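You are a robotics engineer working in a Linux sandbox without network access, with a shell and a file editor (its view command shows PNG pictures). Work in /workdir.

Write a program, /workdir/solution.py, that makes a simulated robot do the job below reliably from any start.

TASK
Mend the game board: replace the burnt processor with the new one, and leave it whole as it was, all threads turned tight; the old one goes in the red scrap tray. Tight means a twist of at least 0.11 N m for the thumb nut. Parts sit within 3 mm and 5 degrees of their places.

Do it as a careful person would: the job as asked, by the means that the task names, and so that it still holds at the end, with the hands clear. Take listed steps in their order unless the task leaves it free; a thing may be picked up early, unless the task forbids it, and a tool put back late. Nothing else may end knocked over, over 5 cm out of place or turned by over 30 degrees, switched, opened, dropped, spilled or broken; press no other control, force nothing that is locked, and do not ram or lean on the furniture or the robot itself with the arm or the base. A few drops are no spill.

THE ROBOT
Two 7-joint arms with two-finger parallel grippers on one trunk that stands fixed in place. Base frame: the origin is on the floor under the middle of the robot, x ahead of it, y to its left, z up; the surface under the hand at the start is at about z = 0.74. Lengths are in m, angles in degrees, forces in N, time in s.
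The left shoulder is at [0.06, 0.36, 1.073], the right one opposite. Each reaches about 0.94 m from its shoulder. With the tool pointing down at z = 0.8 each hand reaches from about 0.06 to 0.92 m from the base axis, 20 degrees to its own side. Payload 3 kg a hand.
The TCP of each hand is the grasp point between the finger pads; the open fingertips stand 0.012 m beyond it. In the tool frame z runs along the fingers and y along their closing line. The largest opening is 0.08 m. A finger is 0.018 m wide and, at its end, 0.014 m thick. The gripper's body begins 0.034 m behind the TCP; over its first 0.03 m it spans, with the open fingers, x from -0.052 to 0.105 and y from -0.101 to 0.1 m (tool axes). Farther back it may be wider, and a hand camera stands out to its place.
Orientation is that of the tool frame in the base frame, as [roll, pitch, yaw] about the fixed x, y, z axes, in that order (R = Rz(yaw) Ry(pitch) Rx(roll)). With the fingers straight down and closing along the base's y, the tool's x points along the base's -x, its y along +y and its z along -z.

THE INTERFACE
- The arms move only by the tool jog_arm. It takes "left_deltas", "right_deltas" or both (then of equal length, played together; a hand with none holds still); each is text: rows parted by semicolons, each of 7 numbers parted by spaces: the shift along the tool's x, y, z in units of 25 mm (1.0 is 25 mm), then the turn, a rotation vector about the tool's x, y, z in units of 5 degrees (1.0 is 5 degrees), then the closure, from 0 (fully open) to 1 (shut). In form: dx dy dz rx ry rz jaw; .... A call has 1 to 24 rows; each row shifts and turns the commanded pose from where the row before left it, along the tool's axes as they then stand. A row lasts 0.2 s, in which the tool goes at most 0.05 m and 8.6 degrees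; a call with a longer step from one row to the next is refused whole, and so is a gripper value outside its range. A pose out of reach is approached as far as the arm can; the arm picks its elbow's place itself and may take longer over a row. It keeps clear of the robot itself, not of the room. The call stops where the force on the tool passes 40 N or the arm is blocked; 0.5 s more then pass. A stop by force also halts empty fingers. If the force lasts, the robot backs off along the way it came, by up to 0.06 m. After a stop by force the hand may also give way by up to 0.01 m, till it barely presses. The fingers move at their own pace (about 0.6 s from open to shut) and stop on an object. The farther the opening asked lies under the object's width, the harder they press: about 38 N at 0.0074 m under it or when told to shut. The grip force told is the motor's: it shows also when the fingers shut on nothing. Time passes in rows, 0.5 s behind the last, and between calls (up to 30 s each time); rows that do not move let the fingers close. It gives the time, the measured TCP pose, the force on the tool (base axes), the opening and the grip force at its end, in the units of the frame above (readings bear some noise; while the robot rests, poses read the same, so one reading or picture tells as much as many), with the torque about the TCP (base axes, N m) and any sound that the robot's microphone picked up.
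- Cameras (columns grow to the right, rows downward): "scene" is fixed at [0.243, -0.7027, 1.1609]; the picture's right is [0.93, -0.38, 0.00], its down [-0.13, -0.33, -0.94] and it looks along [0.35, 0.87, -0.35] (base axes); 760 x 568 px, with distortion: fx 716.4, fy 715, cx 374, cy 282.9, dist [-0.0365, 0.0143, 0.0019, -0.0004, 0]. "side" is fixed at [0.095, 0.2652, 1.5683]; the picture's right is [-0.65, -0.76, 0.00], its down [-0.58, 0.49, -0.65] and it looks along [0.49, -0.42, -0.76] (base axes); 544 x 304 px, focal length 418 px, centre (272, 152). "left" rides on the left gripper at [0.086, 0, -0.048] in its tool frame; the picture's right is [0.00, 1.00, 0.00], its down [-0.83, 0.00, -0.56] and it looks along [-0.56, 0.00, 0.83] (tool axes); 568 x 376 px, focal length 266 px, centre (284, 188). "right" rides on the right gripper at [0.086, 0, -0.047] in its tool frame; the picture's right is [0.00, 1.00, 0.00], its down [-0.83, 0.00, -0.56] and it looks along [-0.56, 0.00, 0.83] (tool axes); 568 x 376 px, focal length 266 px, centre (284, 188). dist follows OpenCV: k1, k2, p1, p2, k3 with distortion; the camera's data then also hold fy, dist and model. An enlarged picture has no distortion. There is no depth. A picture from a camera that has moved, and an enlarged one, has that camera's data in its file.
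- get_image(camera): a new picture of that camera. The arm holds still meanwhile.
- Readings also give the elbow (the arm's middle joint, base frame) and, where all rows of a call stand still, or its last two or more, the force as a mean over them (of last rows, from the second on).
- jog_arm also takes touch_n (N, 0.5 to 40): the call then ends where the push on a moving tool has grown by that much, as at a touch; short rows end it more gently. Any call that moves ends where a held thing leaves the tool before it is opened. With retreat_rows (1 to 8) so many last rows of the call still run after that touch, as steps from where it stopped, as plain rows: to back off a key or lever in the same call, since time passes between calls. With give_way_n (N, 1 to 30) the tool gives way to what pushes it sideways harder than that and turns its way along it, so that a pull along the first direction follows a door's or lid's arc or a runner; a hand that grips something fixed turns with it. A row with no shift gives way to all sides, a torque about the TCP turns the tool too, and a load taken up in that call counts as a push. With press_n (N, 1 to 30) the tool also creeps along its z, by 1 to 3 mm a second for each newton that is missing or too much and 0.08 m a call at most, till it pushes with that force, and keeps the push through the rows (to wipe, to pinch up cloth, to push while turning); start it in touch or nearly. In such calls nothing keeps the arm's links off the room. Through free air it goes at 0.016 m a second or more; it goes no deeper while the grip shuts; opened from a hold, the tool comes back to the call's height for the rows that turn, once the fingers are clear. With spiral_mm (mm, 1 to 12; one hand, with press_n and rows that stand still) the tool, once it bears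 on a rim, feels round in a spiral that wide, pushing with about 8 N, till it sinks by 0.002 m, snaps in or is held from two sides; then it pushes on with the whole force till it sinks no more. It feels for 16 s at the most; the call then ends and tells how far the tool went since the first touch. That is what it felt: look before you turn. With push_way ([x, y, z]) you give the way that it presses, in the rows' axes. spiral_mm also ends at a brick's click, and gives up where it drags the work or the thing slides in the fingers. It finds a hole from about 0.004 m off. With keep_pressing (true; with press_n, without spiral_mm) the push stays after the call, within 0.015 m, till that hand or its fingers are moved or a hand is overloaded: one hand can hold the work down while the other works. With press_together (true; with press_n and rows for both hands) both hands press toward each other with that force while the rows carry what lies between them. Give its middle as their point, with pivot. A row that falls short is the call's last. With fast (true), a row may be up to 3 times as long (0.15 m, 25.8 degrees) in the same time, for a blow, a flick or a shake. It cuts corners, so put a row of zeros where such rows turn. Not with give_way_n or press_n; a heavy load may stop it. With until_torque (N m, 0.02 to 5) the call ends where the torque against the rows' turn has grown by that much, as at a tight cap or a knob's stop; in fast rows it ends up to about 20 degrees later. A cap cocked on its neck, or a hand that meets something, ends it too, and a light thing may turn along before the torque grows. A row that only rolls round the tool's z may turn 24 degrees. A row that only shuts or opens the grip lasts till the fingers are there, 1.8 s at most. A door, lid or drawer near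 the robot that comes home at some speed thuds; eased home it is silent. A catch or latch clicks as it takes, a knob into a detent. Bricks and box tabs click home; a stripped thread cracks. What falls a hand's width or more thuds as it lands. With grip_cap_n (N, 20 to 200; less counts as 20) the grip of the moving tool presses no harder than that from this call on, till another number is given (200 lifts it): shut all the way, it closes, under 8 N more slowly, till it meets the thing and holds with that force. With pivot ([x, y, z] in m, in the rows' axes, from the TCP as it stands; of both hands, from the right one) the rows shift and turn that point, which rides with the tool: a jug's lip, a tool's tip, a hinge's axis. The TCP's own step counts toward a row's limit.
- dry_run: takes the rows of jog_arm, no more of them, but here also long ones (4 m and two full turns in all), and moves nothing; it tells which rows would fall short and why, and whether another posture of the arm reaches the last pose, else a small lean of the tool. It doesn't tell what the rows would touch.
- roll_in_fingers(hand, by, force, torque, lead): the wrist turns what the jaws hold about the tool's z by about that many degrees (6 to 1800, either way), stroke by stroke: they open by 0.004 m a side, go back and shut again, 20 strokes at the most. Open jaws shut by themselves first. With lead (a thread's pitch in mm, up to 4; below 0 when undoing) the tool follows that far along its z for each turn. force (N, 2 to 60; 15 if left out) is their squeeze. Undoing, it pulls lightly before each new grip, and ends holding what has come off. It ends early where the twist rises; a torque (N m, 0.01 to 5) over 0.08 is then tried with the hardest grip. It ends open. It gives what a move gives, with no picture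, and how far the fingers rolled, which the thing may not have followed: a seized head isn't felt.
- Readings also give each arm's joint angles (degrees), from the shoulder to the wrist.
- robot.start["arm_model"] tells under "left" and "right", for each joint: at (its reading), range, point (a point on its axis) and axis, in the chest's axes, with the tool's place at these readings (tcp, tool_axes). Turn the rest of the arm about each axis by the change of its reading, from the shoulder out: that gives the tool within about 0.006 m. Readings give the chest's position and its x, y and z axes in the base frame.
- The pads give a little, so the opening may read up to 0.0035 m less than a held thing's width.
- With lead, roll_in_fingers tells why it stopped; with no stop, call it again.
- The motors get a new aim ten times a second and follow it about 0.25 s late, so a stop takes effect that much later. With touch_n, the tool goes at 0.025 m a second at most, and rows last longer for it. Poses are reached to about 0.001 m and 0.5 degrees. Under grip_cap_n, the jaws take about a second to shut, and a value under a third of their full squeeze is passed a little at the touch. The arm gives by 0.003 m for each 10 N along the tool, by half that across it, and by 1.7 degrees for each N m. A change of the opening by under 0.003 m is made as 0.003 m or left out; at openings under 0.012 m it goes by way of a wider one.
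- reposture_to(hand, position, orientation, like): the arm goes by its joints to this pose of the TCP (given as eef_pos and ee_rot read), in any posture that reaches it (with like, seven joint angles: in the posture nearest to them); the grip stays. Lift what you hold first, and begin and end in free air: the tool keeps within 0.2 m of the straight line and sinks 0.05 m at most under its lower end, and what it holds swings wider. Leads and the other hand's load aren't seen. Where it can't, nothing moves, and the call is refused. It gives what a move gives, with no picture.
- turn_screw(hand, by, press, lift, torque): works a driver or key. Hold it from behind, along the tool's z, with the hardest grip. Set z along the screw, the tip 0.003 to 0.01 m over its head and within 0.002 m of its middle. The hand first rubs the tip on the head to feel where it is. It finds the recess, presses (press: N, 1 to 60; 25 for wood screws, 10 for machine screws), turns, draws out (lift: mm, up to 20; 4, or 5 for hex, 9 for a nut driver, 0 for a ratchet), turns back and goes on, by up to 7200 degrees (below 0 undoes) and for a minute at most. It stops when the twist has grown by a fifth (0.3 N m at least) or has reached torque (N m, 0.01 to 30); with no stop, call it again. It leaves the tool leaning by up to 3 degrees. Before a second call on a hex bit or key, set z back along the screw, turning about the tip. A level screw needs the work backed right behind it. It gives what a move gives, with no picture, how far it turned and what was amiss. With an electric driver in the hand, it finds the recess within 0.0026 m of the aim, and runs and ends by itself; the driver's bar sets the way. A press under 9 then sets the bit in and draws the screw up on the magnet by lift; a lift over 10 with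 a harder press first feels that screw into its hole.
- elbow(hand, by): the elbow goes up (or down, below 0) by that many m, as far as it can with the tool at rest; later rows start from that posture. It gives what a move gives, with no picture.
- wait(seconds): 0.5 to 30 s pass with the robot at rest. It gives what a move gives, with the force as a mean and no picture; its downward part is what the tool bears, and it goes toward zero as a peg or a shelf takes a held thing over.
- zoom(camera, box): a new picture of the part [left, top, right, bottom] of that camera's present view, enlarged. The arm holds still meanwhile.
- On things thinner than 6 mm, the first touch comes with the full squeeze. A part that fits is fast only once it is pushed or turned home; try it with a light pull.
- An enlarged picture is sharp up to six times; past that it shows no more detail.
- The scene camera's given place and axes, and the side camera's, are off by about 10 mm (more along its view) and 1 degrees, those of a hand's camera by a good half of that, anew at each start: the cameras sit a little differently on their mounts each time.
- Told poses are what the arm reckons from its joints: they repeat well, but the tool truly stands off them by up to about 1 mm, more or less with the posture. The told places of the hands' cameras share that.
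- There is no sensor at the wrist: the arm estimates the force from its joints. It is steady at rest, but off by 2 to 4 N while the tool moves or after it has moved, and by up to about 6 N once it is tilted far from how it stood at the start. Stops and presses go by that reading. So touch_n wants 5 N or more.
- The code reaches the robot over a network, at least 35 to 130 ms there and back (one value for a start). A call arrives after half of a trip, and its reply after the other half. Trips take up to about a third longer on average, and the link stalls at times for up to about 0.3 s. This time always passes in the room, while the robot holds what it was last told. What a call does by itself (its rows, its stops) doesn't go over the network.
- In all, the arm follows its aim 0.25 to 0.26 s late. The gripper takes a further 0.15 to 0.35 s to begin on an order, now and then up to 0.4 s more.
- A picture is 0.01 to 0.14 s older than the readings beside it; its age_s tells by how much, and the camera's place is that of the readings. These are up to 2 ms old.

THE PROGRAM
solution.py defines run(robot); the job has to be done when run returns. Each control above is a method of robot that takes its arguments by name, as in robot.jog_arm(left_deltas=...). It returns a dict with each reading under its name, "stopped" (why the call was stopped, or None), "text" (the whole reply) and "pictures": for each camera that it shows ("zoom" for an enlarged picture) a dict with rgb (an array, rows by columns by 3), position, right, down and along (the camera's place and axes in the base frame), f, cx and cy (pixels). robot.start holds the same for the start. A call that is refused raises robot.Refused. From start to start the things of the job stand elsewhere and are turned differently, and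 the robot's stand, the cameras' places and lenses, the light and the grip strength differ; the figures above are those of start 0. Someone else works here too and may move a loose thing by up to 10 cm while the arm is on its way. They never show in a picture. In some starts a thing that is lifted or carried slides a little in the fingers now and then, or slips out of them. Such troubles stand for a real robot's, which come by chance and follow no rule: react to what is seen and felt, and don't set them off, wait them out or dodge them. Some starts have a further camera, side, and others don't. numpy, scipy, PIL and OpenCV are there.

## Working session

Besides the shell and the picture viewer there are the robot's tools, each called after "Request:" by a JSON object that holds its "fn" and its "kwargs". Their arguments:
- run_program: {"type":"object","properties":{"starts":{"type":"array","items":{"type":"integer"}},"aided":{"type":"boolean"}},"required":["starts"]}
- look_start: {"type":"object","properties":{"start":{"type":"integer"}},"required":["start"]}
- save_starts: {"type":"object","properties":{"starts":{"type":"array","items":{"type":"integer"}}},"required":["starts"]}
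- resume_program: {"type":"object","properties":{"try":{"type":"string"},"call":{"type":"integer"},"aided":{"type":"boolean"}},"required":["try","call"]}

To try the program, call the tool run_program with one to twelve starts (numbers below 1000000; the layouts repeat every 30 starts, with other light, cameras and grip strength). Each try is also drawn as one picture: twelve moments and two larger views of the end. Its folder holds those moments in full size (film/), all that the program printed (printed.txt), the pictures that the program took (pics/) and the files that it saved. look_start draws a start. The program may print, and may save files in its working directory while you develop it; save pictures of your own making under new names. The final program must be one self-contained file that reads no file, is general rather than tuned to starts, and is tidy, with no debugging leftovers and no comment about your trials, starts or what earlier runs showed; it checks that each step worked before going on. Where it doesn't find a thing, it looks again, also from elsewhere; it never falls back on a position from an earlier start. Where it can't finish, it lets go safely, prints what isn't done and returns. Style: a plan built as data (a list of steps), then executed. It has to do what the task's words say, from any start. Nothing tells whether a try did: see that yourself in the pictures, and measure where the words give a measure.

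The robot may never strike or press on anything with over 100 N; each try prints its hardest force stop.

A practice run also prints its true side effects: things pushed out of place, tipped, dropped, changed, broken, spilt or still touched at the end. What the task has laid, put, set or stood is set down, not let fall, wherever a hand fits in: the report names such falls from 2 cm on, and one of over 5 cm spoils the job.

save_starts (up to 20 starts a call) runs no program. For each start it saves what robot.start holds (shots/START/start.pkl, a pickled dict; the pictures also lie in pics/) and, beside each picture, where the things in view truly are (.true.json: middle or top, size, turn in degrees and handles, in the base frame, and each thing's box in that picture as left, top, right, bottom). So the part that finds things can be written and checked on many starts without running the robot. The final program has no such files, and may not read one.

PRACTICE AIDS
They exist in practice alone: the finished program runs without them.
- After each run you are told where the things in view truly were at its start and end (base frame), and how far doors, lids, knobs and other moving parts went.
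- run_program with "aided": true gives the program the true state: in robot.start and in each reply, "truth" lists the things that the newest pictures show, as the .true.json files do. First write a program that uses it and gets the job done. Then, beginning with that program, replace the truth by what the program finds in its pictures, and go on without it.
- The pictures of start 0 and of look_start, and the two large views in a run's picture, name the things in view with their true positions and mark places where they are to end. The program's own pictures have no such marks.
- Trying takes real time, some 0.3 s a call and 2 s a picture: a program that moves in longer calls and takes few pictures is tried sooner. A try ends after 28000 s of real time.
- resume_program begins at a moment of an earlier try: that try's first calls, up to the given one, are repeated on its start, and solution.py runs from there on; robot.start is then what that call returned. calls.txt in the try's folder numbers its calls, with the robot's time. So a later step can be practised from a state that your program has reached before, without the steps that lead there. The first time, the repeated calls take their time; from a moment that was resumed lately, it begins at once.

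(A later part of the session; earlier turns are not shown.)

```bash
cd /workdir; cat src/20_vision.py src/25_boxes.py
```

```text
# --------------------------------------------------------------------------
# Vision
# --------------------------------------------------------------------------

def slack(xy, z, tilt, yaw):
    """How far a fit may move a part (mm and degrees, one sigma)."""
    return np.r_[np.array([xy, xy, z]) * MM, np.radians([tilt, tilt, yaw])]


LEVEL = slack(20, 0.01, 0.01, 20)
LOOSE = slack(20, 20, 20, 20)
MOUNT_SLACK = slack(6, 6, 0.7, 0.7)


def camera_axes(picture):
    return Rotation.from_matrix(np.column_stack([picture[k] for k in ("right", "down", "along")]))


class View:
    """A hand camera's picture, anchored on the tool's reading and corrected for the camera's mount."""

    def __init__(self, picture, tcp, offset, mount):
        self.rgb = np.asarray(picture["rgb"], np.float32)
        self.blurred = {}
        self.f = float(picture["f"])
        self.centre = np.array([picture["cx"], picture["cy"]]) - 0.5
        axes = camera_axes(picture)
        self.told = pose_of(tcp + axes.apply(offset), axes.as_rotvec())
        self.mount = mount

    @property
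    def pose(self):
        return self.told @ self.mount

    def reds(self):
        """The same view with all that is reddish in plain red, and the rest in black."""
        view = copy.copy(self)
        smooth = cv2.GaussianBlur(self.rgb, (0, 0), 1)
        view.rgb = (smooth[..., :1] > 1.08 * smooth[..., 1:2] + 4) * np.float32([255, 0, 0])
        view.blurred = {}
        return view

    def project(self, points):
        """Pixels and depths of points in the base frame."""
        local = apply(np.linalg.inv(self.pose), points)
        depth = np.maximum(local[..., 2], 1e-3)
        return self.centre + self.f * local[..., :2] / depth[..., None], depth

    def shows(self, pixels, margin=1):
        rows, columns = self.rgb.shape[:2]
        return ((pixels >= margin) & (pixels <= (columns - 1 - margin, rows - 1 - margin))).all(-1)

    def colours(self, pixels, blur=1):
        if blur not in self.blurred:
            self.blurred[blur] = cv2.GaussianBlur(self.rgb, (0, 0), 0.8 * blur)
        pixels = np.clip(pixels, -9, 9999).astype(np.float32)
        return cv2.remap(self.blurred[blur], pixels[..., 0], pixels[..., 1], cv2.INTER_LINEAR,
                         borderMode=cv2.BORDER_REPLICATE)

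    def from_above(self, centre, half, z, cell):
        """The level plane at z as a map (rows along x, columns along y), and what is seen of it."""
        count = 2 * math.ceil(half / cell) + 1
        steps = ((np.arange(2 * count) + 0.5) / 2 - count / 2) * cell
        x, y = np.meshgrid(centre[0] + steps, centre[1] + steps, indexing="ij")
        pixels, _ = self.project(np.dstack([x, y, np.full_like(x, z)]))
        colours = cv2.resize(self.colours(pixels), (count, count), interpolation=cv2.INTER_AREA)
        return colours, self.shows(pixels)[::2, ::2]

    def match(self, shape, pose, span):
        """Look across each edge of the shape, span metres each way, for that edge in the picture."""
        camera = self.pose
        shown, steps, _ = shape.seen_from(camera[:3, 3], pose)
        points, tones = apply(pose, shape.points[shown]), shape.tones[shown]
        pixels, depth = self.project(points)
        normal = unit((self.project(points + steps)[0] - pixels)[:, ::-1] * (-1, 1))
        pitch = self.f / depth
        reach = np.clip(span * pitch, 1.5, 30)
        stride = 0.5 if reach.max() < 8 else 1.0
        count = math.ceil(reach.max() / stride) + 2
        offsets = np.arange(-count, count + 1) * stride
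        blur = max(1, round(np.median(reach) / 3.5))
        strip = self.colours(pixels[:, None] + offsets[:, None] * normal[:, None], blur)
        fall = (strip[:, :-2] - strip[:, 2:]) * blur / (2 * stride)
        strength = np.where(tones.any(1)[:, None], (fall * tones[:, None]).sum(2), np.linalg.norm(fall, axis=2))
        before, here, after = strength[:, :-2], strength[:, 1:-1], strength[:, 2:]
        ratio = offsets[2:-2] / reach[:, None]
        peaks = (here >= before) & (here > after) & (here > 2.5) & (np.abs(ratio) <= 1)
        merit = peaks * np.sqrt(np.maximum(here, 0)) * (1.01 - 0.7 * ratio ** 2)
        best = np.arange(len(points)), merit.argmax(1)
        bend = np.minimum(before[best] - 2 * here[best] + after[best], -1e-6)
        miss = offsets[2:-2][best[1]] + stride * 0.5 * (before[best] - after[best]) / bend
        seen = self.shows(pixels, 2)
        found = seen & (merit[best] > 0) & ~(shape.fine[shown] & (span > 1.6 * MM))
        slope = np.c_[normal, -((pixels - self.centre) * normal).sum(1) / self.f] * pitch[:, None]
        local = apply(np.linalg.inv(camera), points)
        push = slope @ camera[:3, :3].T @ pose[:3, :3]
        motion = np.c_[push, np.cross(shape.points[shown], push), -slope, -np.cross(local, slope)]
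        return Match(seen, found, np.where(found, miss, 0.0), reach, pitch, motion)


@dataclass
class Match:
    """Per edge point: how the picture's edge lies against the model's."""
    seen: np.ndarray
    found: np.ndarray
    miss: np.ndarray      # pixels
    reach: np.ndarray     # pixels
    pitch: np.ndarray     # pixels per metre
    motion: np.ndarray    # pixels per motion of the part (6) and of the camera (6)


def fit(shape, pose, views, free=LEVEL, spans=(3, 2, 1.2, 0.7, 0.5), calibrate=False):
    """Move the shape onto its edges.  Returns its pose and the share of edges that agree.

    With calibrate, the mount of the views' camera is fitted too.
    """
    start = pose
    stiffness = 1 / np.r_[free, MOUNT_SLACK if calibrate else np.full(6, 1e-7)] ** 2
    for span in spans:
        matches = [view.match(shape, pose, span * MM) for view in views]
        motion = np.vstack([m.motion[m.found] for m in matches])
        miss = np.concatenate([m.miss[m.found] for m in matches])
        limit = np.concatenate([m.reach[m.found] for m in matches])
        drift = np.r_[twist_of(between(start, pose)), twist_of(views[0].mount) * calibrate]
        step = np.zeros(12)
        for tighten in (1.0, 0.7, 0.5, 0.4):
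            weight = 1 / (1 + ((miss - motion @ step) / (tighten * limit)) ** 2) ** 2 / limit ** 2
            step = np.linalg.solve(motion.T @ (weight[:, None] * motion) + np.diag(stiffness),
                                   motion.T @ (weight * miss) - stiffness * drift)
        pose = pose @ pose_of(step[:3], step[3:6])
        if calibrate:
            for view in views:
                view.mount = view.mount @ pose_of(step[6:9], step[9:])
    return pose, agreement(shape, pose, views)


def agreement(shape, pose, views):
    """Share of the shape's edges that the pictures show where the pose puts them."""
    good = seen = 0
    for view in views:
        m = view.match(shape, pose, 1.0 * MM)
        good += (m.found & (np.abs(m.miss) < np.maximum(0.6, 0.3 * MM * m.pitch))).sum()
        seen += max(m.seen.sum(), 0.4 * len(m.seen))
    return good / seen


def edge_layers(colours, seen, tone):
    """Two maps that hold the direction of the edges of one tone, whatever their contrast."""
    shades = colours @ tone.astype(np.float32) if tone.any() else colours
    x, y = (np.atleast_3d(cv2.Sobel(shades, cv2.CV_32F, i, 1 - i, ksize=3)) / -8 for i in (0, 1))
    size = np.sqrt((x ** 2 + y ** 2).sum(2, keepdims=True) + 6)
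    x, y = x * seen / size, y * seen / size
    layers = (x[..., 0], y[..., 0]) if tone.any() else ((x ** 2 - y ** 2).sum(2), 2 * (x * y).sum(2))
    return [cv2.GaussianBlur(layer, (0, 0), 0.7) for layer in layers]


def search(shape, view, centre, radius, turns, cell):
    """Scores and poses of the shape, the likeliest first.

    Each of the turns, a pose of the shape about the centre, is shifted over the level plane up to radius.
    """
    colours, seen = view.from_above(centre, radius + shape.radius + 4 * cell, centre[2], cell)
    colours = cv2.GaussianBlur(colours, (0, 0), 0.7)
    seen = cv2.erode(seen.astype(np.float32), np.ones((3, 3), np.uint8))[..., None]
    tones, kinds = np.unique(shape.tones, axis=0, return_inverse=True)
    layers = np.array([layer for tone in tones for layer in edge_layers(colours, seen, tone)])
    side = len(colours)
    padded = (fft.next_fast_len(side, real=True),) * 2
    spectra = fft.rfft2(layers, padded)
    shifts = (np.arange(side) - side // 2) * cell
    inside = np.hypot(shifts[:, None], shifts) <= radius
    lens = view.pose[:3, 3] - centre
    peaks = []
    for turn in turns:
        shown, steps, worth = shape.seen_from(lens, turn)
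        sights = apply(turn, shape.points[shown]) - lens + [0 * steps, steps]
        here, ahead = lens[:2] - sights[..., :2] * lens[2] / sights[..., 2:]
        (row, column), (x, y) = np.round(here / cell).astype(int).T, unit((ahead - here)[:, ::-1] * (1, -1)).T
        signed, layer = shape.tones[shown].any(1), 2 * kinds.ravel()[shown]
        stencil, weight = np.zeros((len(layers), *padded), np.float32), worth / math.sqrt(worth.sum() * shape.usual)
        np.add.at(stencil, (layer, row, column), np.where(signed, x, x * x - y * y) * weight)
        np.add.at(stencil, (layer + 1, row, column), np.where(signed, y, 2 * x * y) * weight)
        score = inside * fft.irfft2((spectra * fft.rfft2(stencil).conj()).sum(0), padded)[:side, :side]
        tops = np.argwhere((score == cv2.dilate(score, np.ones((7, 7)))) & (score > max(0.1, 0.6 * score.max())))
        peaks += [(score[i, j], pose_at(*centre + np.array([shifts[i], shifts[j], 0])) @ turn) for i, j in tops]
    return sorted(peaks, key=lambda peak: -peak[0])


def distinct(shape, peaks, count, degrees=180):
    """The first few of the scored poses that differ in place, or by that much in their turn."""
    def alike(first, second):
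        turn = between(first, second)
        return (math.dist(shape.middle(first), shape.middle(second)) < 0.3 * shape.radius + 4 * MM
                and max(tilt_of(turn), abs(wrapped(yaw_of(turn), shape.period or 1))) <= degrees)

    kept = []
    for score, pose in peaks[:3000]:
        if len(kept) < count and not any(alike(pose, other) for _, other in kept):
            kept.append((score, pose))
    return kept


def spins(shape, cell):
    count = max(1, round(math.radians(shape.period) * shape.radius / (2.5 * cell)))
    return np.arange(count) * shape.period / count


def search_level(shape, view, centre, radius, foot, yaws=None, count=4):
    """The likeliest poses of an upright shape whose foot is at that height."""
    turns = [pose_at(z=-shape.face, yaw=yaw) for yaw in (spins(shape, shape.cell) if yaws is None else yaws)]
    return distinct(shape, search(shape, view, np.r_[centre, foot + shape.face], radius, turns, shape.cell), count)


def search_any_way(shape, view, centre, radius, cell):
    """Like search, for a shape that lies any way up with its middle about as high as the centre."""
    turns = [pose_of(0, (tilt * math.cos(way), tilt * math.sin(way), 0)) @ pose_at(z=-shape.height / 2, yaw=yaw)
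             for tilt in np.linspace(0, math.pi, 9)
             for way in np.linspace(0, 2 * math.pi, max(1, round(16 * math.sin(tilt))), endpoint=False)
             for yaw in spins(shape, cell)]
    return search(shape, view, centre, radius, turns, cell)


def evidence(shape, pose, view):
    """How much of the shape the view bears out, allowing for a small error in the camera's place."""
    pose, share = fit(shape, pose, [view], slack(1.5, 1.5, 1.5, 1.5), (2, 1.2, 0.8, 0.5))
    return max(0.0, share - 1 / 3) * 1.5 * shape.seen_from(view.pose[:3, 3], pose)[2].sum() / shape.usual


def guesses(shape, view, centres, radius, count):
    """Support and poses of a shape that lies any way up near one of the centres, the best first."""
    cell = max(shape.cell, min(shape.radius / 17, radius / 13))
    peaks = [peak for centre in centres for peak in search_any_way(shape, view, centre, radius, cell)]
    peaks = distinct(shape, sorted(peaks, key=lambda peak: -peak[0]), count, 20)
    spans = [k * cell / MM for k in (3, 2.5, 2, 1.5, 1)] + [1, 0.7]
    poses = [fit(shape, pose, [view], LOOSE, spans)[0] for _, pose in peaks]
    return sorted(((evidence(shape, pose, view), pose) for pose in poses), key=lambda guess: -guess[0])


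def look_alikes(shape, pose):
    """Poses that are easily mistaken for this one: a fin or an edge further on, turned, or upside down."""
    steps = np.diag([4.85 * MM, 4 * MM, 6 * MM, 0.2, 0.2, 0])[:5]
    changes = [(shape.height, pose_of(step[:3], step[3:])) for step in (*steps, *-steps)]
    changes += [(shape.height / 2, pose_at(yaw=yaw) @ pitched(flip))
                for yaw in range(0, shape.period or 1, 90) for flip in (0, 180)]
    return [pose @ pose_at(z=z) @ change @ pose_at(z=-z) for z, change in changes]


def agreed(shape, poses, views):
    """Support and pose of the shape as all the views together show it, starting from these poses."""
    best = -1.0, None
    for _ in range(6):
        poses = [fit(shape, pose, views, LOOSE, (5, 4, 3, 2, 1.4, 1, 0.7))[0] for pose in poses]
        found = max(((np.mean([evidence(shape, pose, view) for view in views]), pose) for pose in poses),
                    key=lambda guess: guess[0])
        if found[0] < best[0] + 0.01:
            break
        best, poses = found, look_alikes(shape, found[1])
    return best


def find(shape, view, centre, radius, foot, free=LEVEL, yaws=None, count=4):
    """Poses of the upright shape near centre, each with its share of agreeing edges, the best first."""
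    spans = [k * shape.cell / MM for k in (2.5, 2, 1.4, 1)] + [1.2, 0.8]
    candidates = search_level(shape, view, centre, radius, foot, yaws, count)
    fits = [fit(shape, pose, [view], free, spans) for score, pose in candidates
            if score > max(0.24, 0.7 * candidates[0][0])]
    return sorted(fits, key=lambda found: -found[1])


def colour_at(view, pose, points):
    """The median colour at points (mm) of a thing."""
    pixels, _ = view.project(apply(pose, np.array(points) * MM))
    return np.median(view.colours(pixels[None])[0], axis=0) + 1


def bare_mat(view, centre, half, cell, mat=None):
    """A map of where nothing lies on the mat, and the mat's hue."""
    colours, seen = view.from_above(centre, half, TABLE_Z, cell)
    light = np.log(colours + 8)
    hue = np.dstack([light[..., 0] - light[..., 1], light[..., 2] - light[..., 1]])
    relief = cv2.morphologyEx(light.mean(2), cv2.MORPH_GRADIENT, np.ones((3, 3), np.uint8))
    plain = seen & (relief < 0.2)
    if mat is None:
        mat = np.median(hue[plain], axis=0)
    return plain & (np.linalg.norm(hue - mat, axis=2) < 0.14), mat



# --------------------------------------------------------------------------
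# Room for the hand.  A box is the matrix that maps the cube from -1 to 1 onto
# it.  The hand's frame is kept upright: in the identity the fingers point
# down and close along y, with the camera on the -x side.
# --------------------------------------------------------------------------

def boxes(*rows):
    """Boxes from rows of length, breadth, bottom, top, x and y, in millimetres."""
    return np.array([pose_at(x * MM, y * MM, (low + high) / 2 * MM) @ np.diag([*np.array([dx, dy, high - low]) * MM / 2, 1])
                     for dx, dy, low, high, x, y in rows])


BENCH_BOX = pose_at(z=TABLE_Z) @ boxes((4000, 4000, -500, 0, 0, 0))
LEAFLET_BOX = pitched(35) @ boxes((100, 600, 0, 330, 50, 0))
BOARD_BOXES = boxes((150, 230, 0, 14, 0, -20), (150, 3, 0, 17, 0, 94), (150, 3, 0, 17, 0, -134),
                    (38, 38, 0, 20, 0, 0), (82, 36, 0, 17, 9, -82), (9, 30, 0, 23, -48, -86),
                    (23, 9, 0, 25, -15, -116), (23, 9, 0, 25, 32, -116), (66, 15, 0, 16, 1, 64),
                    *[(4, 4, 0, 73, *stud) for stud in STUDS])
TRAY_BOXES = boxes((96, 100, 0, 4, 0, 0), (3, 100, 0, 16, -47, 0), (3, 100, 0, 16, 47, 0), (96, 3, 0, 16, 0, -49),
                   (96, 3, 0, 16, 0, 49), (6, 76, 0, 30, 49, 0))
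PAD_BOX = boxes((22, 22, 0, 12, 0, 0))
BODY_BOXES = boxes((40, 202, 34, 55, 0, 0), (62, 202, 55, 105, 0, 0), (23, 90, 43, 80, 41.5, 0),
                   (37, 90, 42, 90, -93.5, 0), (50, 60, 55, 100, -55, 0), (90, 90, 105, 300, 0, 0))


def hand_boxes(shut, opening):
    """The hand, with all that its fingers sweep between two widths."""
    sweep = (opening - shut) / 2 / MM
    fingers = [(18, sweep + thick, low, high, 0, side * (shut / MM + sweep + thick) / 2)
               for thick, low, high in ((15, -12, -2), (20, -2, 10), (27, 10, 34)) for side in (-1, 1)]
    return np.concatenate([boxes(*fingers), BODY_BOXES])


def gaps(first, second):
    """About how far each of the first boxes is from each of the second; below 0 they overlap."""
    first, second = np.broadcast_arrays(first[:, None, :3], second[None, :, :3])
    edges = np.concatenate([first[..., :3], second[..., :3]], -1).swapaxes(-1, -2)
    crossed = np.cross(edges[..., [0, 0, 0, 1, 1, 1, 2, 2, 2], :], edges[..., [3, 4, 5] * 3, :])
    axes = unit(np.concatenate([edges, crossed], -2))
    gap = np.abs(axes @ (first - second)[..., 3:])[..., 0] - np.abs(axes @ edges.swapaxes(-1, -2)).sum(-1)
    return np.where(np.linalg.norm(axes, axis=-1) > 0.99, gap, -1).max(-1)


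def crowding(moving, standing):
    """A cost that grows as the moving boxes come nearer than 3 mm to the standing ones."""
    return 0.3 * (np.maximum(0, 3 - gaps(moving, standing).min(0) / MM) ** 2).sum()


def lowest(some_boxes):
    return (some_boxes[:, 2, 3] - np.abs(some_boxes[:, 2, :3]).sum(1)).min()
```

```bash
cd /workdir; cat src/30_arm.py src/35_parts.py
```

```text
# --------------------------------------------------------------------------
# One arm and its camera
# --------------------------------------------------------------------------

TO_TOOL = np.array([-1.0, 1.0, -1.0])
REACH = 0.765               # level distance from the shoulder within which the hand works well
WRIST = (-192.0, 88.0)      # usable range of the wrist's roll
STUD_TOP = TABLE_Z + 73 * MM
CLEAR_Z = STUD_TOP + 14 * MM    # fingers and loads pass over everything at this height
GRIP_N = 28
TOUCH_N = 6
ROLL_ROW = 23.9


def as_text(rows):
    return "; ".join(" ".join("%.5f" % value for value in row) for row in rows)


class Arm:
    def __init__(self, robot, side):
        self.robot, self.side = robot, side
        self.sign = 1 if side == "left" else -1
        self.shoulder = np.array([0.06, 0.36 * self.sign])
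        self.read(robot.start)
        self.aim = self.pose
        self.jaw = min(1.0, max(0.0, 1 - self.width / 0.08))
        self.load = None
        picture = robot.start["pictures"][side]
        self.offset = camera_axes(picture).inv().apply(picture["position"] - self.pose[:3, 3])
        self.mount = np.eye(4)
        self.calibrated = False

    def read(self, reply):
        turn = Rotation.from_euler("xyz", reply[self.side + "_ee_rot"], degrees=True)
        self.pose = pose_of(reply[self.side + "_eef_pos"], turn.as_rotvec()) @ np.diag([*TO_TOOL, 1])
        self.width = reply[self.side + "_width"]
        self.squeeze = reply[self.side + "_grasp_force"]
        self.joint7 = reply[self.side + "_joint angles"][6]

    # ---- where the hand can go

    def distance(self, pose):
        return np.linalg.norm(pose[:2, 3] - self.shoulder)

    def bearing(self, pose):
        x, y = pose[:2, 3] - self.shoulder
        return math.degrees(math.atan2(y, x))

    def wrist_for(self, pose):
        """About the wrist's roll that this hand pose takes."""
        middle = sum(WRIST) / 2
        return middle + wrapped(self.sign * (yaw_of(pose) - self.bearing(pose)) - middle)

    def can_face(self, pose):
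        return WRIST[0] <= self.wrist_for(pose) <= WRIST[1]

    def with_wrist(self, pose, wrist):
        """The upright hand pose at that place that has the wrist at that roll."""
        return pose_at(*pose[:3, 3], self.bearing(pose) + self.sign * wrist)

    def within_reach(self, pose):
        """The pose, drawn in toward the shoulder as far as it needs to be."""
        drawn = pose.copy()
        drawn[:2, 3] += (self.shoulder - pose[:2, 3]) * max(0.0, 1 - (REACH + 0.015) / self.distance(pose))
        return drawn

    def swing(self, target):
        """The roll to make first, where the short way round to the target would run the wrist into its stop."""
        present = self.joint7 + wrapped(self.wrist_for(self.aim) - self.joint7)
        swing = self.sign * (self.wrist_for(target) - present) + self.bearing(target) - self.bearing(self.aim)
        return swing if abs(swing) > 70 else 0.0

    def reaches(self, target):
        if not self.can_face(target):
            return False
        if tilt_of(target) < 5:
            return True
        swing, over = self.swing(target), self.over(target)
        corners = [self.aim @ pose_at(yaw=swing), upright(over), over, target]
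        rows = self.roll_rows(swing, 90) + [row for leg in zip(corners, corners[1:]) for row in self.path_rows(*leg, [0.5, 1])]
        return "every row is in reach" in self.robot.dry_run(**{self.side + "_deltas": as_text(rows)})["text"]

    def hang(self, pose):
        """How far the hand and its load reach below the TCP."""
        shapes = [hand_boxes(self.width, self.width)] + ([self.load.hold @ self.load.box] if self.load else [])
        return pose[2, 3] - lowest(pose @ np.concatenate(shapes))

    def over(self, pose):
        """The pose, raised as far as it takes to pass over everything."""
        return at_height(pose, max(pose[2, 3], CLEAR_Z + max(self.hang(pose), self.hang(upright(pose)))))

    # ---- moving

    def row(self, shift=(0, 0, 0), turn=(0, 0, 0), jaw=None):
        return [*(TO_TOOL * shift / 0.025), *(TO_TOOL * np.degrees(turn) / 5), self.jaw if jaw is None else jaw]

    def roll_rows(self, degrees, most=ROLL_ROW, jaw=None):
        count = math.ceil(abs(degrees) / most - 1e-6)
        return [self.row(turn=(0, 0, math.radians(degrees) / count), jaw=jaw) for _ in range(count)]

    def path_rows(self, start, end, fractions):
        turn = twist_of(between(start, end))[3:]
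        rows = []
        for done, reached in zip([0.0, *fractions], fractions):
            axes = start[:3, :3] @ Rotation.from_rotvec(turn * done).as_matrix()
            rows.append(self.row(axes.T @ (end - start)[:3, 3] * (reached - done), turn * (reached - done)))
        return rows

    def play(self, rows, **options):
        """Run the rows.  Returns why they stopped early, if they did."""
        for first in range(0, len(rows), 24):
            batch = rows[first:first + 24]
            reply = self.robot.jog_arm(**{self.side + "_deltas": as_text(batch)}, **options)
            self.read(reply)
            self.jaw = batch[-1][6]
            for row in batch:
                self.aim = self.aim @ pose_of(TO_TOOL * row[:3] * 0.025, np.radians(TO_TOOL * row[3:6] * 5))
            short = "out of reach" in reply["text"]
            if reply["stopped"] or short or "press_n" in options:
                self.aim = self.pose
            if self.load and ("left the tool" in (reply["stopped"] or "") or not self.holds(self.load)):
                raise Trouble("the %s slipped out of the hand" % self.unload("loose").name)
            if short:
                raise Trouble("a pose is out of the %s arm's reach" % self.side)
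            if reply["stopped"]:
                return reply["stopped"]
        return None

    def move(self, target, swing=0.0):
        """Go through free air in a straight line, easing in and out."""
        if np.linalg.norm((self.aim - self.pose)[:3, 3]) > 3 * MM:
            self.aim = self.pose
        start = self.aim @ pose_at(yaw=swing)
        change = twist_of(between(start, target))
        stride = 0.025 if self.load else 0.045
        count = math.ceil(1e-6 + math.pi / 2 * max(np.linalg.norm(change[:3]) / stride,
                                                   math.degrees(np.linalg.norm(change[3:])) / 8.4))
        fractions = (1 - np.cos(np.arange(1, count + 1) * math.pi / count)) / 2
        if self.play(self.roll_rows(swing) + self.path_rows(start, target, fractions)):
            raise Trouble("the %s arm was stopped on its way" % self.side)

    def rise(self, height=0.0):
        """Get the hand upright and above everything."""
        if tilt_of(self.aim) > 60:
            self.move(self.aim @ pose_at(z=0.05))
            self.move(upright(self.aim @ pose_at(z=0.15)))
        height = max(height, self.over(self.aim)[2, 3])
        if self.aim[2, 3] < height - 2 * MM:
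            self.move(at_height(self.aim, height))
        if tilt_of(self.aim) > 5:
            self.move(upright(self.aim))

    def travel(self, target):
        """Go to the target by a way that passes over everything."""
        over = self.over(target)
        self.rise(over[2, 3])
        level = upright(over) if tilt_of(target) > 5 else over
        self.move(level, self.swing(level))
        if level is not over:
            self.move(over)
        if over[2, 3] > target[2, 3] + 1e-6:
            self.move(target)

    def settle(self, target):
        """Go to the target and take out what the arm is then still off by."""
        self.move(target)
        for allowed in np.linspace(0.3, 0.65, 8) * MM:
            error = (target - self.pose)[:3, 3]
            if math.hypot(*error[:2]) < allowed and abs(error[2]) < 0.7 * MM:
                break
            self.play([self.row(0.5 * self.aim[:3, :3].T @ error)])

    def feel(self, *legs, way=UP, touch=TOUCH_N):
        """Go with or against the way through (height, step) legs.  Tells whether something was met."""
        rows, start = [], way @ self.pose[:3, 3]
        height = start
        for goal, step in legs:
            count = round(abs(goal - height) / step)
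            if (goal - height) * (legs[-1][0] - start) > 0 and count:
                rows += [self.row(way @ self.aim[:3, :3] * (goal - height) / count)] * count
                height = goal
        return bool(rows and self.play(rows, touch_n=touch))

    # ---- gripping

    def open(self, width):
        self.play([self.row(jaw=1 - width / 0.08)])

    def shut(self):
        self.play([self.row(jaw=1.0)], grip_cap_n=GRIP_N)

    def holds(self, part):
        return self.squeeze > 5 and -4 * MM < self.width - part.width < 3.5 * MM

    def take_load(self, part, hold):
        self.load, part.hold, part.place = part, hold, "hand"

    def unload(self, place):
        part, self.load = self.load, None
        part.pose, part.place = self.pose @ part.hold, place
        return part

    # ---- looking

    def look(self):
        self.play([self.row()])
        picture = self.robot.get_image(camera=self.side)["pictures"][self.side]
        return View(picture, self.pose[:3, 3], self.offset, self.mount)

    def zoom(self, view, points):
        """An enlarged picture of these points in the view just taken."""
        rows, columns = view.rgb.shape[:2]
        pixels, _ = view.project(points)
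        low, high = pixels.min(0) - 8, pixels.max(0) + 8
        half = np.clip(max((high - low) / (columns, rows)), 1 / 6, 1) * np.array([columns, rows]) / 2
        middle = np.clip((low + high) / 2, half, (columns, rows) - half)
        box = [int(value) for value in (*(middle - half), *(middle + half))]
        picture = self.robot.zoom(camera=self.side, box=box)["pictures"]["zoom"]
        return View(picture, self.pose[:3, 3], self.offset, self.mount)


# --------------------------------------------------------------------------
# The parts, and the ways to hold them
# --------------------------------------------------------------------------

PITCH = 0.7 * MM
THREAD = 4 * MM             # a seated nut rises this far before it is free
LEAN = (-26.0, 48.0)        # how far the hand can pitch with its fingertips on the mat
FLOORS = {"mat": TABLE_Z, "scrap": TABLE_Z + 4 * MM, "spares": TABLE_Z + 12 * MM}


@dataclass(eq=False)
class Part:
    name: str
    shape: Shape
    seat: np.ndarray            # its place, in the board's frame
    width: float
    grip: float                 # height of the TCP over its foot when held
    opening: float
    place: str = "seat"         # seat, hand, one of FLOORS, or loose: anywhere and any way up
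    pose: np.ndarray = None     # where it was last seen or let go
    hold: np.ndarray = None     # its pose in the hand
    failed: list = field(default_factory=list)      # grasps that did not get it

    @property
    def box(self):
        return boxes((self.width / MM, self.width / MM, 0, self.shape.height / MM, 0, 0))

    def sits(self, pose, board):
        """Whether the part is in its seat when it has this pose."""
        error = between(board @ self.seat, pose)
        if self.shape is NUT:
            return math.hypot(*error[:2, 3]) < 2 * MM and abs(error[2, 3]) < THREAD - 0.8 * MM and tilt_of(error) < 8
        return (np.linalg.norm(error[:3, 3]) < 2.2 * MM and tilt_of(error) < 3
                and abs(wrapped(yaw_of(error), self.shape.period)) < 3)

    def held_plainly(self, hold):
        """Whether the part is held the way that it goes into its seat."""
        return (tilt_of(hold) < 3 and np.linalg.norm(hold[:3, 3] + self.grip * UP) < 2.5 * MM
                and (self.shape is NUT or abs(wrapped(yaw_of(hold), 180)) < 10))

    def way_down(self, hold):
        """The hand's pitch for setting the part down, and the tilt that the part then has.

        A square part that is nearly upside down is laid flat that way, to be turned over by the two hands.
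        """
        pitch = math.degrees(math.atan2(hold[0, 2], hold[2, 2]))
        wanted = 180 if self.shape is not NUT and abs(pitch) > 135 else 0
        lean = float(np.clip(wrapped(wanted - pitch), *LEAN))
        return lean, abs(wrapped(pitch + lean))

    def effort(self, hold):
        """A cost for what it takes to get the part from this hold to standing upright on the mat."""
        lean, tilt = self.way_down(hold)
        if tilt > 179:
            return 6 + abs(lean) / 20
        falls_back = tilt > (110 if self.shape is NUT else 92)
        return abs(lean) / 60 + min(tilt / 12, 2.5 + tilt / 60) + 5 * falls_back

    def grasps(self):
        """Every way to straddle the part: a cost for how poor the grip is, the hand's pose and the opening."""
        half_z = self.shape.height / 2
        half_x = 1.5 * MM if self.shape is NUT else self.width / 2
        middle, deepest = self.pose @ pose_at(z=half_z), self.grip - half_z
        if self.shape is NUT:
            yaws = math.degrees(math.atan2(middle[2, 1], middle[2, 0])) + np.arange(0, 360, 15)
        else:
            yaws = np.arange(0, 360, 90)
        for yaw, pitch in itertools.product(yaws, range(0, 360, 6)):
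            if tilt_of(middle @ pose_at(yaw=yaw) @ pitched(pitch)) > LEAN[1] + 1:
                continue
            sine, cosine = math.sin(math.radians(pitch)), math.cos(math.radians(pitch))
            top = 1 / max(abs(sine) / half_x, abs(cosine) / half_z) + 12 * MM
            rises = {deepest, max(deepest, top - 7 * MM), max(deepest, top - 4.2 * MM)}
            for rise, side, opening in itertools.product(rises, (0, -1, 1), (self.opening, self.width + 7 * MM)):
                along = side * max(0.0, half_x - 9 * MM) * math.copysign(1, cosine)
                hand = middle @ pose_at(yaw=yaw) @ pose_at(x=along) @ pitched(pitch) @ pose_at(side * 5.5 * MM, 0, rise)
                yield (rise - deepest) / (8 * MM) + 0.4 * abs(side) + 0.6 * (opening < self.opening), hand, opening


def make_parts():
    def part(name, shape, seat, width, grip, opening, place="seat"):
        return Part(name, shape, pose_at(*np.array(seat) * MM), width * MM, grip * MM, opening * MM, place)

    parts = [
        part("first nut", NUT, (*STUDS[0], 66), 17, 14, 28),
        part("second nut", NUT, (*STUDS[1], 66), 17, 14, 28),
        part("fan guard", GUARD, (0, 0, 60), 50, 13.8, 64),
        part("fan", FAN, (0, 0, 45), 50, 16, 64),
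        part("heat sink", SINK, (0, 0, 25), 50, 19, 64),
        part("burnt processor", PROCESSOR, (0, 0, 17), 27.5, 15.8, 40),
        part("new processor", PROCESSOR, (0, 0, 17), 27.5, 15.8, 40, "spares"),
    ]
    return {part.name: part for part in parts}


def turned_like(shape, pose, model):
    """Of the poses in which the shape looks the same, the one turned most like the model."""
    gap = yaw_of(between(pose, model))
    return pose @ pose_at(yaw=gap - wrapped(gap, shape.period) if shape.period else gap)


def right_colour(part, view, pose):
    """Tells the burnt processor from the new one, where its lid shows."""
    if part.shape is not PROCESSOR or tilt_of(pose) > 45:
        return True
    red, _, blue = colour_at(view, pose, [(x, y, 8) for x, y in ((-11, 6), (-11, 11), (11, 11), (11, -11))])
    return (red > 1.35 * blue) == (part.name == "burnt processor")


def tray_kind(view, pose):
    red, green, blue = colour_at(view, pose, [(x, y, 4) for x in (-27, 27) for y in (-27, 0, 27)])
    if green < 0.56 * red and 0.7 * green < blue < 0.57 * red:
        return "scrap"
    return "spares" if green < 0.88 * red and blue > green else None
```

```bash
cd /workdir; cat src/40_bench.py
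```

```text
# --------------------------------------------------------------------------
# The bench: where everything is
# --------------------------------------------------------------------------

def honeycomb(pitch, radius):
    """Points of a hexagonal grid round the origin, the nearest first."""
    grid = [pitch * np.array([i + j / 2, j * 0.866]) for i, j in itertools.product(range(-4, 5), repeat=2)]
    return sorted((point for point in grid if math.hypot(*point) < radius), key=lambda point: math.hypot(*point))


def cube(centre, half):
    return centre + half * np.array(list(itertools.product((-1, 1), (-1, 1), (-0.5, 0.5))))


TILES = honeycomb(0.05, 0.105)
VANTAGES = [(np.zeros(2), wrist) for wrist in (30, -90, -170)] + [(shift, 30) for shift in honeycomb(0.19, 0.2)[1:]]


class Bench:
    def __init__(self, robot):
        self.robot = robot
        self.arms = [Arm(robot, "left"), Arm(robot, "right")]
        self.active = None
        self.parts = make_parts()
        self.board = None
        self.trays = {}
        self.mat = None         # its hue
        self.free = None        # places on it, and the room round each

    # ---- the arms

    def rest(self, arm):
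        arm.travel(pose_at(0.42, 0.40 * arm.sign, 1.0))

    def use(self, arm):
        """Make that arm the working one, with the other out of its way."""
        if arm is not self.active:
            for other in self.arms:
                if other is not arm and self.active in (None, other):
                    self.rest(other)
            self.active = arm
        return arm

    def arm_for(self, *poses):
        return min(self.arms, key=lambda arm: max(arm.distance(pose) for pose in poses))

    def ready(self, arm):
        self.use(arm)
        if not arm.calibrated:
            self.calibrate(arm)
        return arm

    def calibrate(self, arm):
        """Learn how the camera sits on the hand from four views round the board."""
        self.see_board(arm)
        views, poses = [], []
        for wrist, height in ((65, 0.15), (-20, 0.19), (-105, 0.15), (-185, 0.19)):
            place = arm.within_reach(raised(self.board @ pose_at(y=-0.015), height))
            arm.travel(arm.with_wrist(place, wrist))
            views.append(arm.look())
            yaws = yaw_of(self.board) + np.array([-3, 0, 3])
            found = find(BOARD, views[-1], self.board[:2, 3], 0.03, TABLE_Z, slack(20, 20, 1, 20), yaws)
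            if not found or found[0][1] < 0.3:
                raise Trouble("lost sight of the board")
            poses.append(found[0][0])
        terms = np.vstack([np.c_[np.eye(3)[:, :2], -view.pose[:3, :3]] for view in views])
        seen = np.concatenate([pose[:3, 3] - (0, 0, TABLE_Z) for pose in poses])
        x, y, *shift = np.linalg.lstsq(terms, seen, rcond=None)[0]
        for view in views:
            view.mount = arm.mount @ pose_at(*shift)
        spans = (3, 2, 1.5, 1.2, 1, 0.7, 0.5, 0.5)
        board, _ = fit(BOARD, pose_at(x, y, TABLE_Z, yaw_of(poses[1])), views, LEVEL, spans, calibrate=True)
        if min(agreement(BOARD, board, [view]) for view in views) < 0.33:
            raise Trouble("the views of the board disagree")
        self.board, arm.mount, arm.calibrated = board, views[0].mount, True

    # ---- the board, the trays and the mat

    def survey(self, arms):
        """Views of the whole bench from high up, one after another."""
        for x, y in ((0.38, 0.14), (0.54, 0.28), (0.54, 0.0), (0.40, 0.40)):
            for arm in arms:
                self.use(arm).travel(pose_at(x, y * arm.sign, 1.04))
                yield arm.look()

    def find_board(self):
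        for view in self.survey([self.active] if self.active else self.arms):
            found = find(BOARD, view, view.pose[:2, 3] + (0.25, 0), 0.36, TABLE_Z, slack(20, 20, 1, 20))
            if found and found[0][1] > 0.4:
                self.board = pose_at(*found[0][0][:2, 3], TABLE_Z, yaw_of(found[0][0]))
                return
        raise Trouble("the board is nowhere to be seen")

    def track_board(self, view):
        """Follow the board in this view.  Tells whether it was seen."""
        free = slack(20, 0.7, 0.15, 20) if self.active.calibrated else slack(20, 20, 1, 20)
        found = find(BOARD, view, self.board[:2, 3], 0.13, TABLE_Z, free)
        if not found or found[0][1] < 0.33:
            return False
        pose, _ = fit(BOARD, found[0][0], [view], free, (0.7, 0.5))
        height = pose[2, 3] if self.active.calibrated else TABLE_Z
        self.board = at_height(upright(pose), np.clip(height, TABLE_Z - MM, TABLE_Z + MM))
        return True

    def see_board(self, arm):
        """Look at the board from right above it, and return that view."""
        for _ in range(4):
            place = arm.within_reach(raised(self.board, 0.135))
            arm.travel(place if arm.can_face(place) else arm.with_wrist(place, 70))
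            view, before = arm.look(), self.board
            if not self.track_board(view):
                self.find_board()
            elif apart(before, self.board) < 0.015:
                return view
        raise Trouble("the board can't be made out")

    def spot_tray(self, view, kind, centre, radius):
        for score, pose in search_level(TRAY, view.reds(), centre, radius, TABLE_Z, count=8):
            if score > 0.45 and tray_kind(view, pose) == kind:
                self.trays[kind] = pose_at(*pose[:3, 3], wrapped(yaw_of(pose), 90))
                return True
        return False

    def tray(self, kind):
        """Where that tray stands; it is looked for if that isn't known."""
        if kind in self.trays:
            return self.trays[kind]
        for arm in self.arms if kind == "scrap" else self.arms[::-1]:
            for view in self.survey([arm]):
                if self.spot_tray(view, kind, view.pose[:2, 3] + (0.25, 0), 0.4):
                    return self.trays[kind]
        raise Trouble("the %s tray is nowhere to be seen" % kind)

    def map_mat(self):
        """Find bare places on the mat that both arms reach."""
        arm = self.ready(self.arm_for(self.board))
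        cell, centre, bare = 5 * MM, self.board[:2, 3] - (0.1, 0), False
        for side in (0, 0.14, -0.14):
            arm.travel(arm.within_reach(pose_at(max(0.34, centre[0] - 0.12), centre[1] + side, 1.0)))
            seen, self.mat = bare_mat(arm.look(), centre, 0.32, cell, self.mat)
            bare = bare | seen
            room = cv2.distanceTransform(np.pad(bare, 1).astype(np.uint8), cv2.DIST_L2, 5)[1:-1:2, 1:-1:2] * cell
            spots, room = centre + (2 * np.argwhere(room > 0.04) - len(bare) // 2) * cell, room[room > 0.04]
            good = np.linalg.norm(spots - self.board[:2, 3], axis=1) > 0.16
            for other in self.arms:
                good &= np.linalg.norm(spots - other.shoulder, axis=1) < 0.72
            self.free = spots[good], room[good]
            if good.sum() > 350:
                return
        if good.sum() < 60:
            raise Trouble("there is no room on the mat")

    def others(self, part):
        """The other parts whose place is known, each with its pose."""
        return [(other, self.board @ other.seat if other.place == "seat" else other.pose)
                for other in self.parts.values() if other is not part and (other.place == "seat" or other.pose is not None)]

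    def standing(self, part):
        """Boxes round all that is known to stand on the bench, but for this part."""
        things = [self.board @ BOARD_BOXES] + [pose @ other.box for other, pose in self.others(part)]
        things += [tray @ TRAY_BOXES for tray in self.trays.values()]
        return np.concatenate(things + ([self.trays["spares"] @ PAD_BOX] if "spares" in self.trays else []))

    def free_spot(self, part, wanted):
        """A place on the bare mat near the board, with the wanted room round it if that can be had."""
        spots, room = self.free
        posts = np.array([pose_at(*spot, TABLE_Z) for spot in spots]) @ boxes((1, 1, 0, 80, 0, 0))
        room = np.minimum(room, gaps(posts, self.standing(part)).min(1))
        from_stack = np.linalg.norm(spots - self.board[:2, 3], axis=1)
        cost = from_stack - 3 * np.minimum(room, wanted) + 30 * (np.maximum(0, 0.052 - room) + np.maximum(0, 0.16 - from_stack))
        return pose_at(*spots[cost.argmin()], TABLE_Z, yaw_of(self.board))

    # ---- parts that stand where they were put

    def locate(self, arm, part):
        """See where the part is now."""
        if part.place == "seat":
            found = self.see_seated(arm, part)
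        else:
            found = part.place in FLOORS and self.see_standing(arm, part)
        if not found:
            self.trace(arm, part)

    def see_seated(self, arm, part):
        view = self.see_board(arm)
        part.pose = seat = self.board @ part.seat
        if part.shape is NUT:
            close = arm.zoom(view, apply(raised(seat, 2 * MM), NUT.points))
            pose, share = max((fit(NUT, raised(seat, rise * MM), [close], slack(0.05, 5, 0.1, 0.1), (1.5, 1, 0.7, 0.5))
                               for rise in (0, 2, 4)), key=lambda found: found[1])
            part.pose = at_height(seat, pose[2, 3])
            return share > 0.5 and pose[2, 3] > seat[2, 3] - 1.5 * MM
        pose = self.examine(arm, view, part, seat, slack(1.5, 1, 1, 2))
        if pose is None or not part.sits(pose, self.board):
            return False
        part.pose = at_height(upright(pose), seat[2, 3])
        return True

    def see_standing(self, arm, part):
        foot, back = FLOORS[part.place], 0.0
        for _ in range(4):
            arm.travel(arm.within_reach(pose_at(part.pose[0, 3] - back, part.pose[1, 3], foot + 0.105)))
            pose = self.spot(arm, arm.look(), part, foot)
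            if pose is None and back:
                break
            if pose is None:
                back = 0.1
                continue
            right_below, part.pose, back = not back and apart(pose, part.pose) < 0.03, pose, 0.0
            if right_below:
                return True
        return False

    def spot(self, arm, view, part, foot):
        """Search the view for the part, standing upright at that height."""
        found = [pose for pose, share in find(part.shape, view, part.pose[:2, 3], 0.13, foot)
                 if share > 0.25 and all(apart(pose, other) > 0.015 for _, other in self.others(part))]
        for pose in found[:2]:
            pose = self.examine(arm, view, part, pose, slack(20, 0.7, 0.3, 20))
            if pose is not None and abs(pose[2, 3] - foot) < 2.5 * MM:
                return turned_like(part.shape, upright(pose), part.pose)
        return None

    def examine(self, arm, view, part, pose, free):
        """Fit the part closely in an enlarged picture.  Returns its pose, or None if it isn't there."""
        close = arm.zoom(view, apply(pose, part.shape.points))
        pose, share = fit(part.shape, pose, [close], free, (2, 1.4, 1, 0.7, 0.5, 0.4))
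        return pose if share > 0.55 and right_colour(part, close, pose) else None

    # ---- parts that may lie anywhere, any way up

    def trace(self, arm, part):
        """Search round the part's last place for it."""
        part.place = "loose"
        self.see_board(arm)
        known = [other.shape.middle(pose) for other, pose in self.others(part)]

        def possible(pose):
            middle = part.shape.middle(pose)
            return middle[2] > TABLE_Z - 8 * MM and all(math.dist(middle, other) > 8 * MM for other in known)

        for lead in self.leads(arm, part, possible):
            pose = self.inspect(arm, part, lead)
            if pose is not None and possible(pose):
                part.pose = turned_like(part.shape, pose, part.pose)
                part.place = "seat" if part.sits(pose, self.board) else "loose"
                return
            known.append(part.shape.middle(lead))
        raise Trouble("the %s is nowhere to be seen" % part.name)

    def leads(self, arm, part, possible):
        """Poses in which something like the part shows, from one vantage after another."""
        shape = part.shape
        for shift, wrist in VANTAGES:
            centre = part.pose[:2, 3] + shift
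            place = arm.with_wrist(pose_at(*centre, 0.95), wrist) @ pose_at(x=-0.04)
            if not 0.25 < place[0, 3] < self.board[0, 3] + 0.1 + 0.2 * (not shift.any()):
                continue
            arm.travel(arm.within_reach(place))
            view, found = arm.look(), [(0.0, None)]
            for tile in centre + TILES:
                middle = np.r_[tile, TABLE_Z + 0.02]
                if not view.shows(view.project(middle)[0]) or bare_mat(view, tile, 0.04, 3 * MM, self.mat)[0].mean() > 0.99:
                    continue
                sight = middle - view.pose[:3, 3]
                centres = [middle + sight * rise / sight[2] for rise in (-0.01, 0.012, 0.034, 0.056)]
                centres = centres[:2] + [high for high in centres[2:] if math.dist(high[:2], self.board[:2, 3]) < 0.07]
                close = arm.zoom(view, cube(middle, 0.03 + shape.radius))
                found += [guess for guess in guesses(shape, close, centres, 0.032, 30) if possible(guess[1])][:1]
                if found[-1][0] > 0.5:
                    break
            for support, pose in sorted(found, key=lambda guess: -guess[0])[:2]:
                if support > 0.12 and possible(pose):
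                    yield pose

    def inspect(self, arm, part, lead):
        """Look at a lead from three sides.  Returns the part's pose, or None if it isn't the part."""
        shape, middle = part.shape, part.shape.middle(lead)
        views, poses = [], [lead]
        for wrist in (60, -60, -180):
            arm.travel(arm.with_wrist(arm.within_reach(pose_at(*middle[:2], max(0.85, middle[2] + 0.095))), wrist))
            views.append(arm.zoom(arm.look(), cube(middle, shape.radius + 0.012)))
            poses += [pose for _, pose in guesses(shape, views[-1], [middle], 0.012 + 0.2 * shape.radius, 12)[:3]]
        support, pose = agreed(shape, poses, views)
        return pose if support > 0.28 and sum(right_colour(part, view, pose) for view in views) > 1 else None
```

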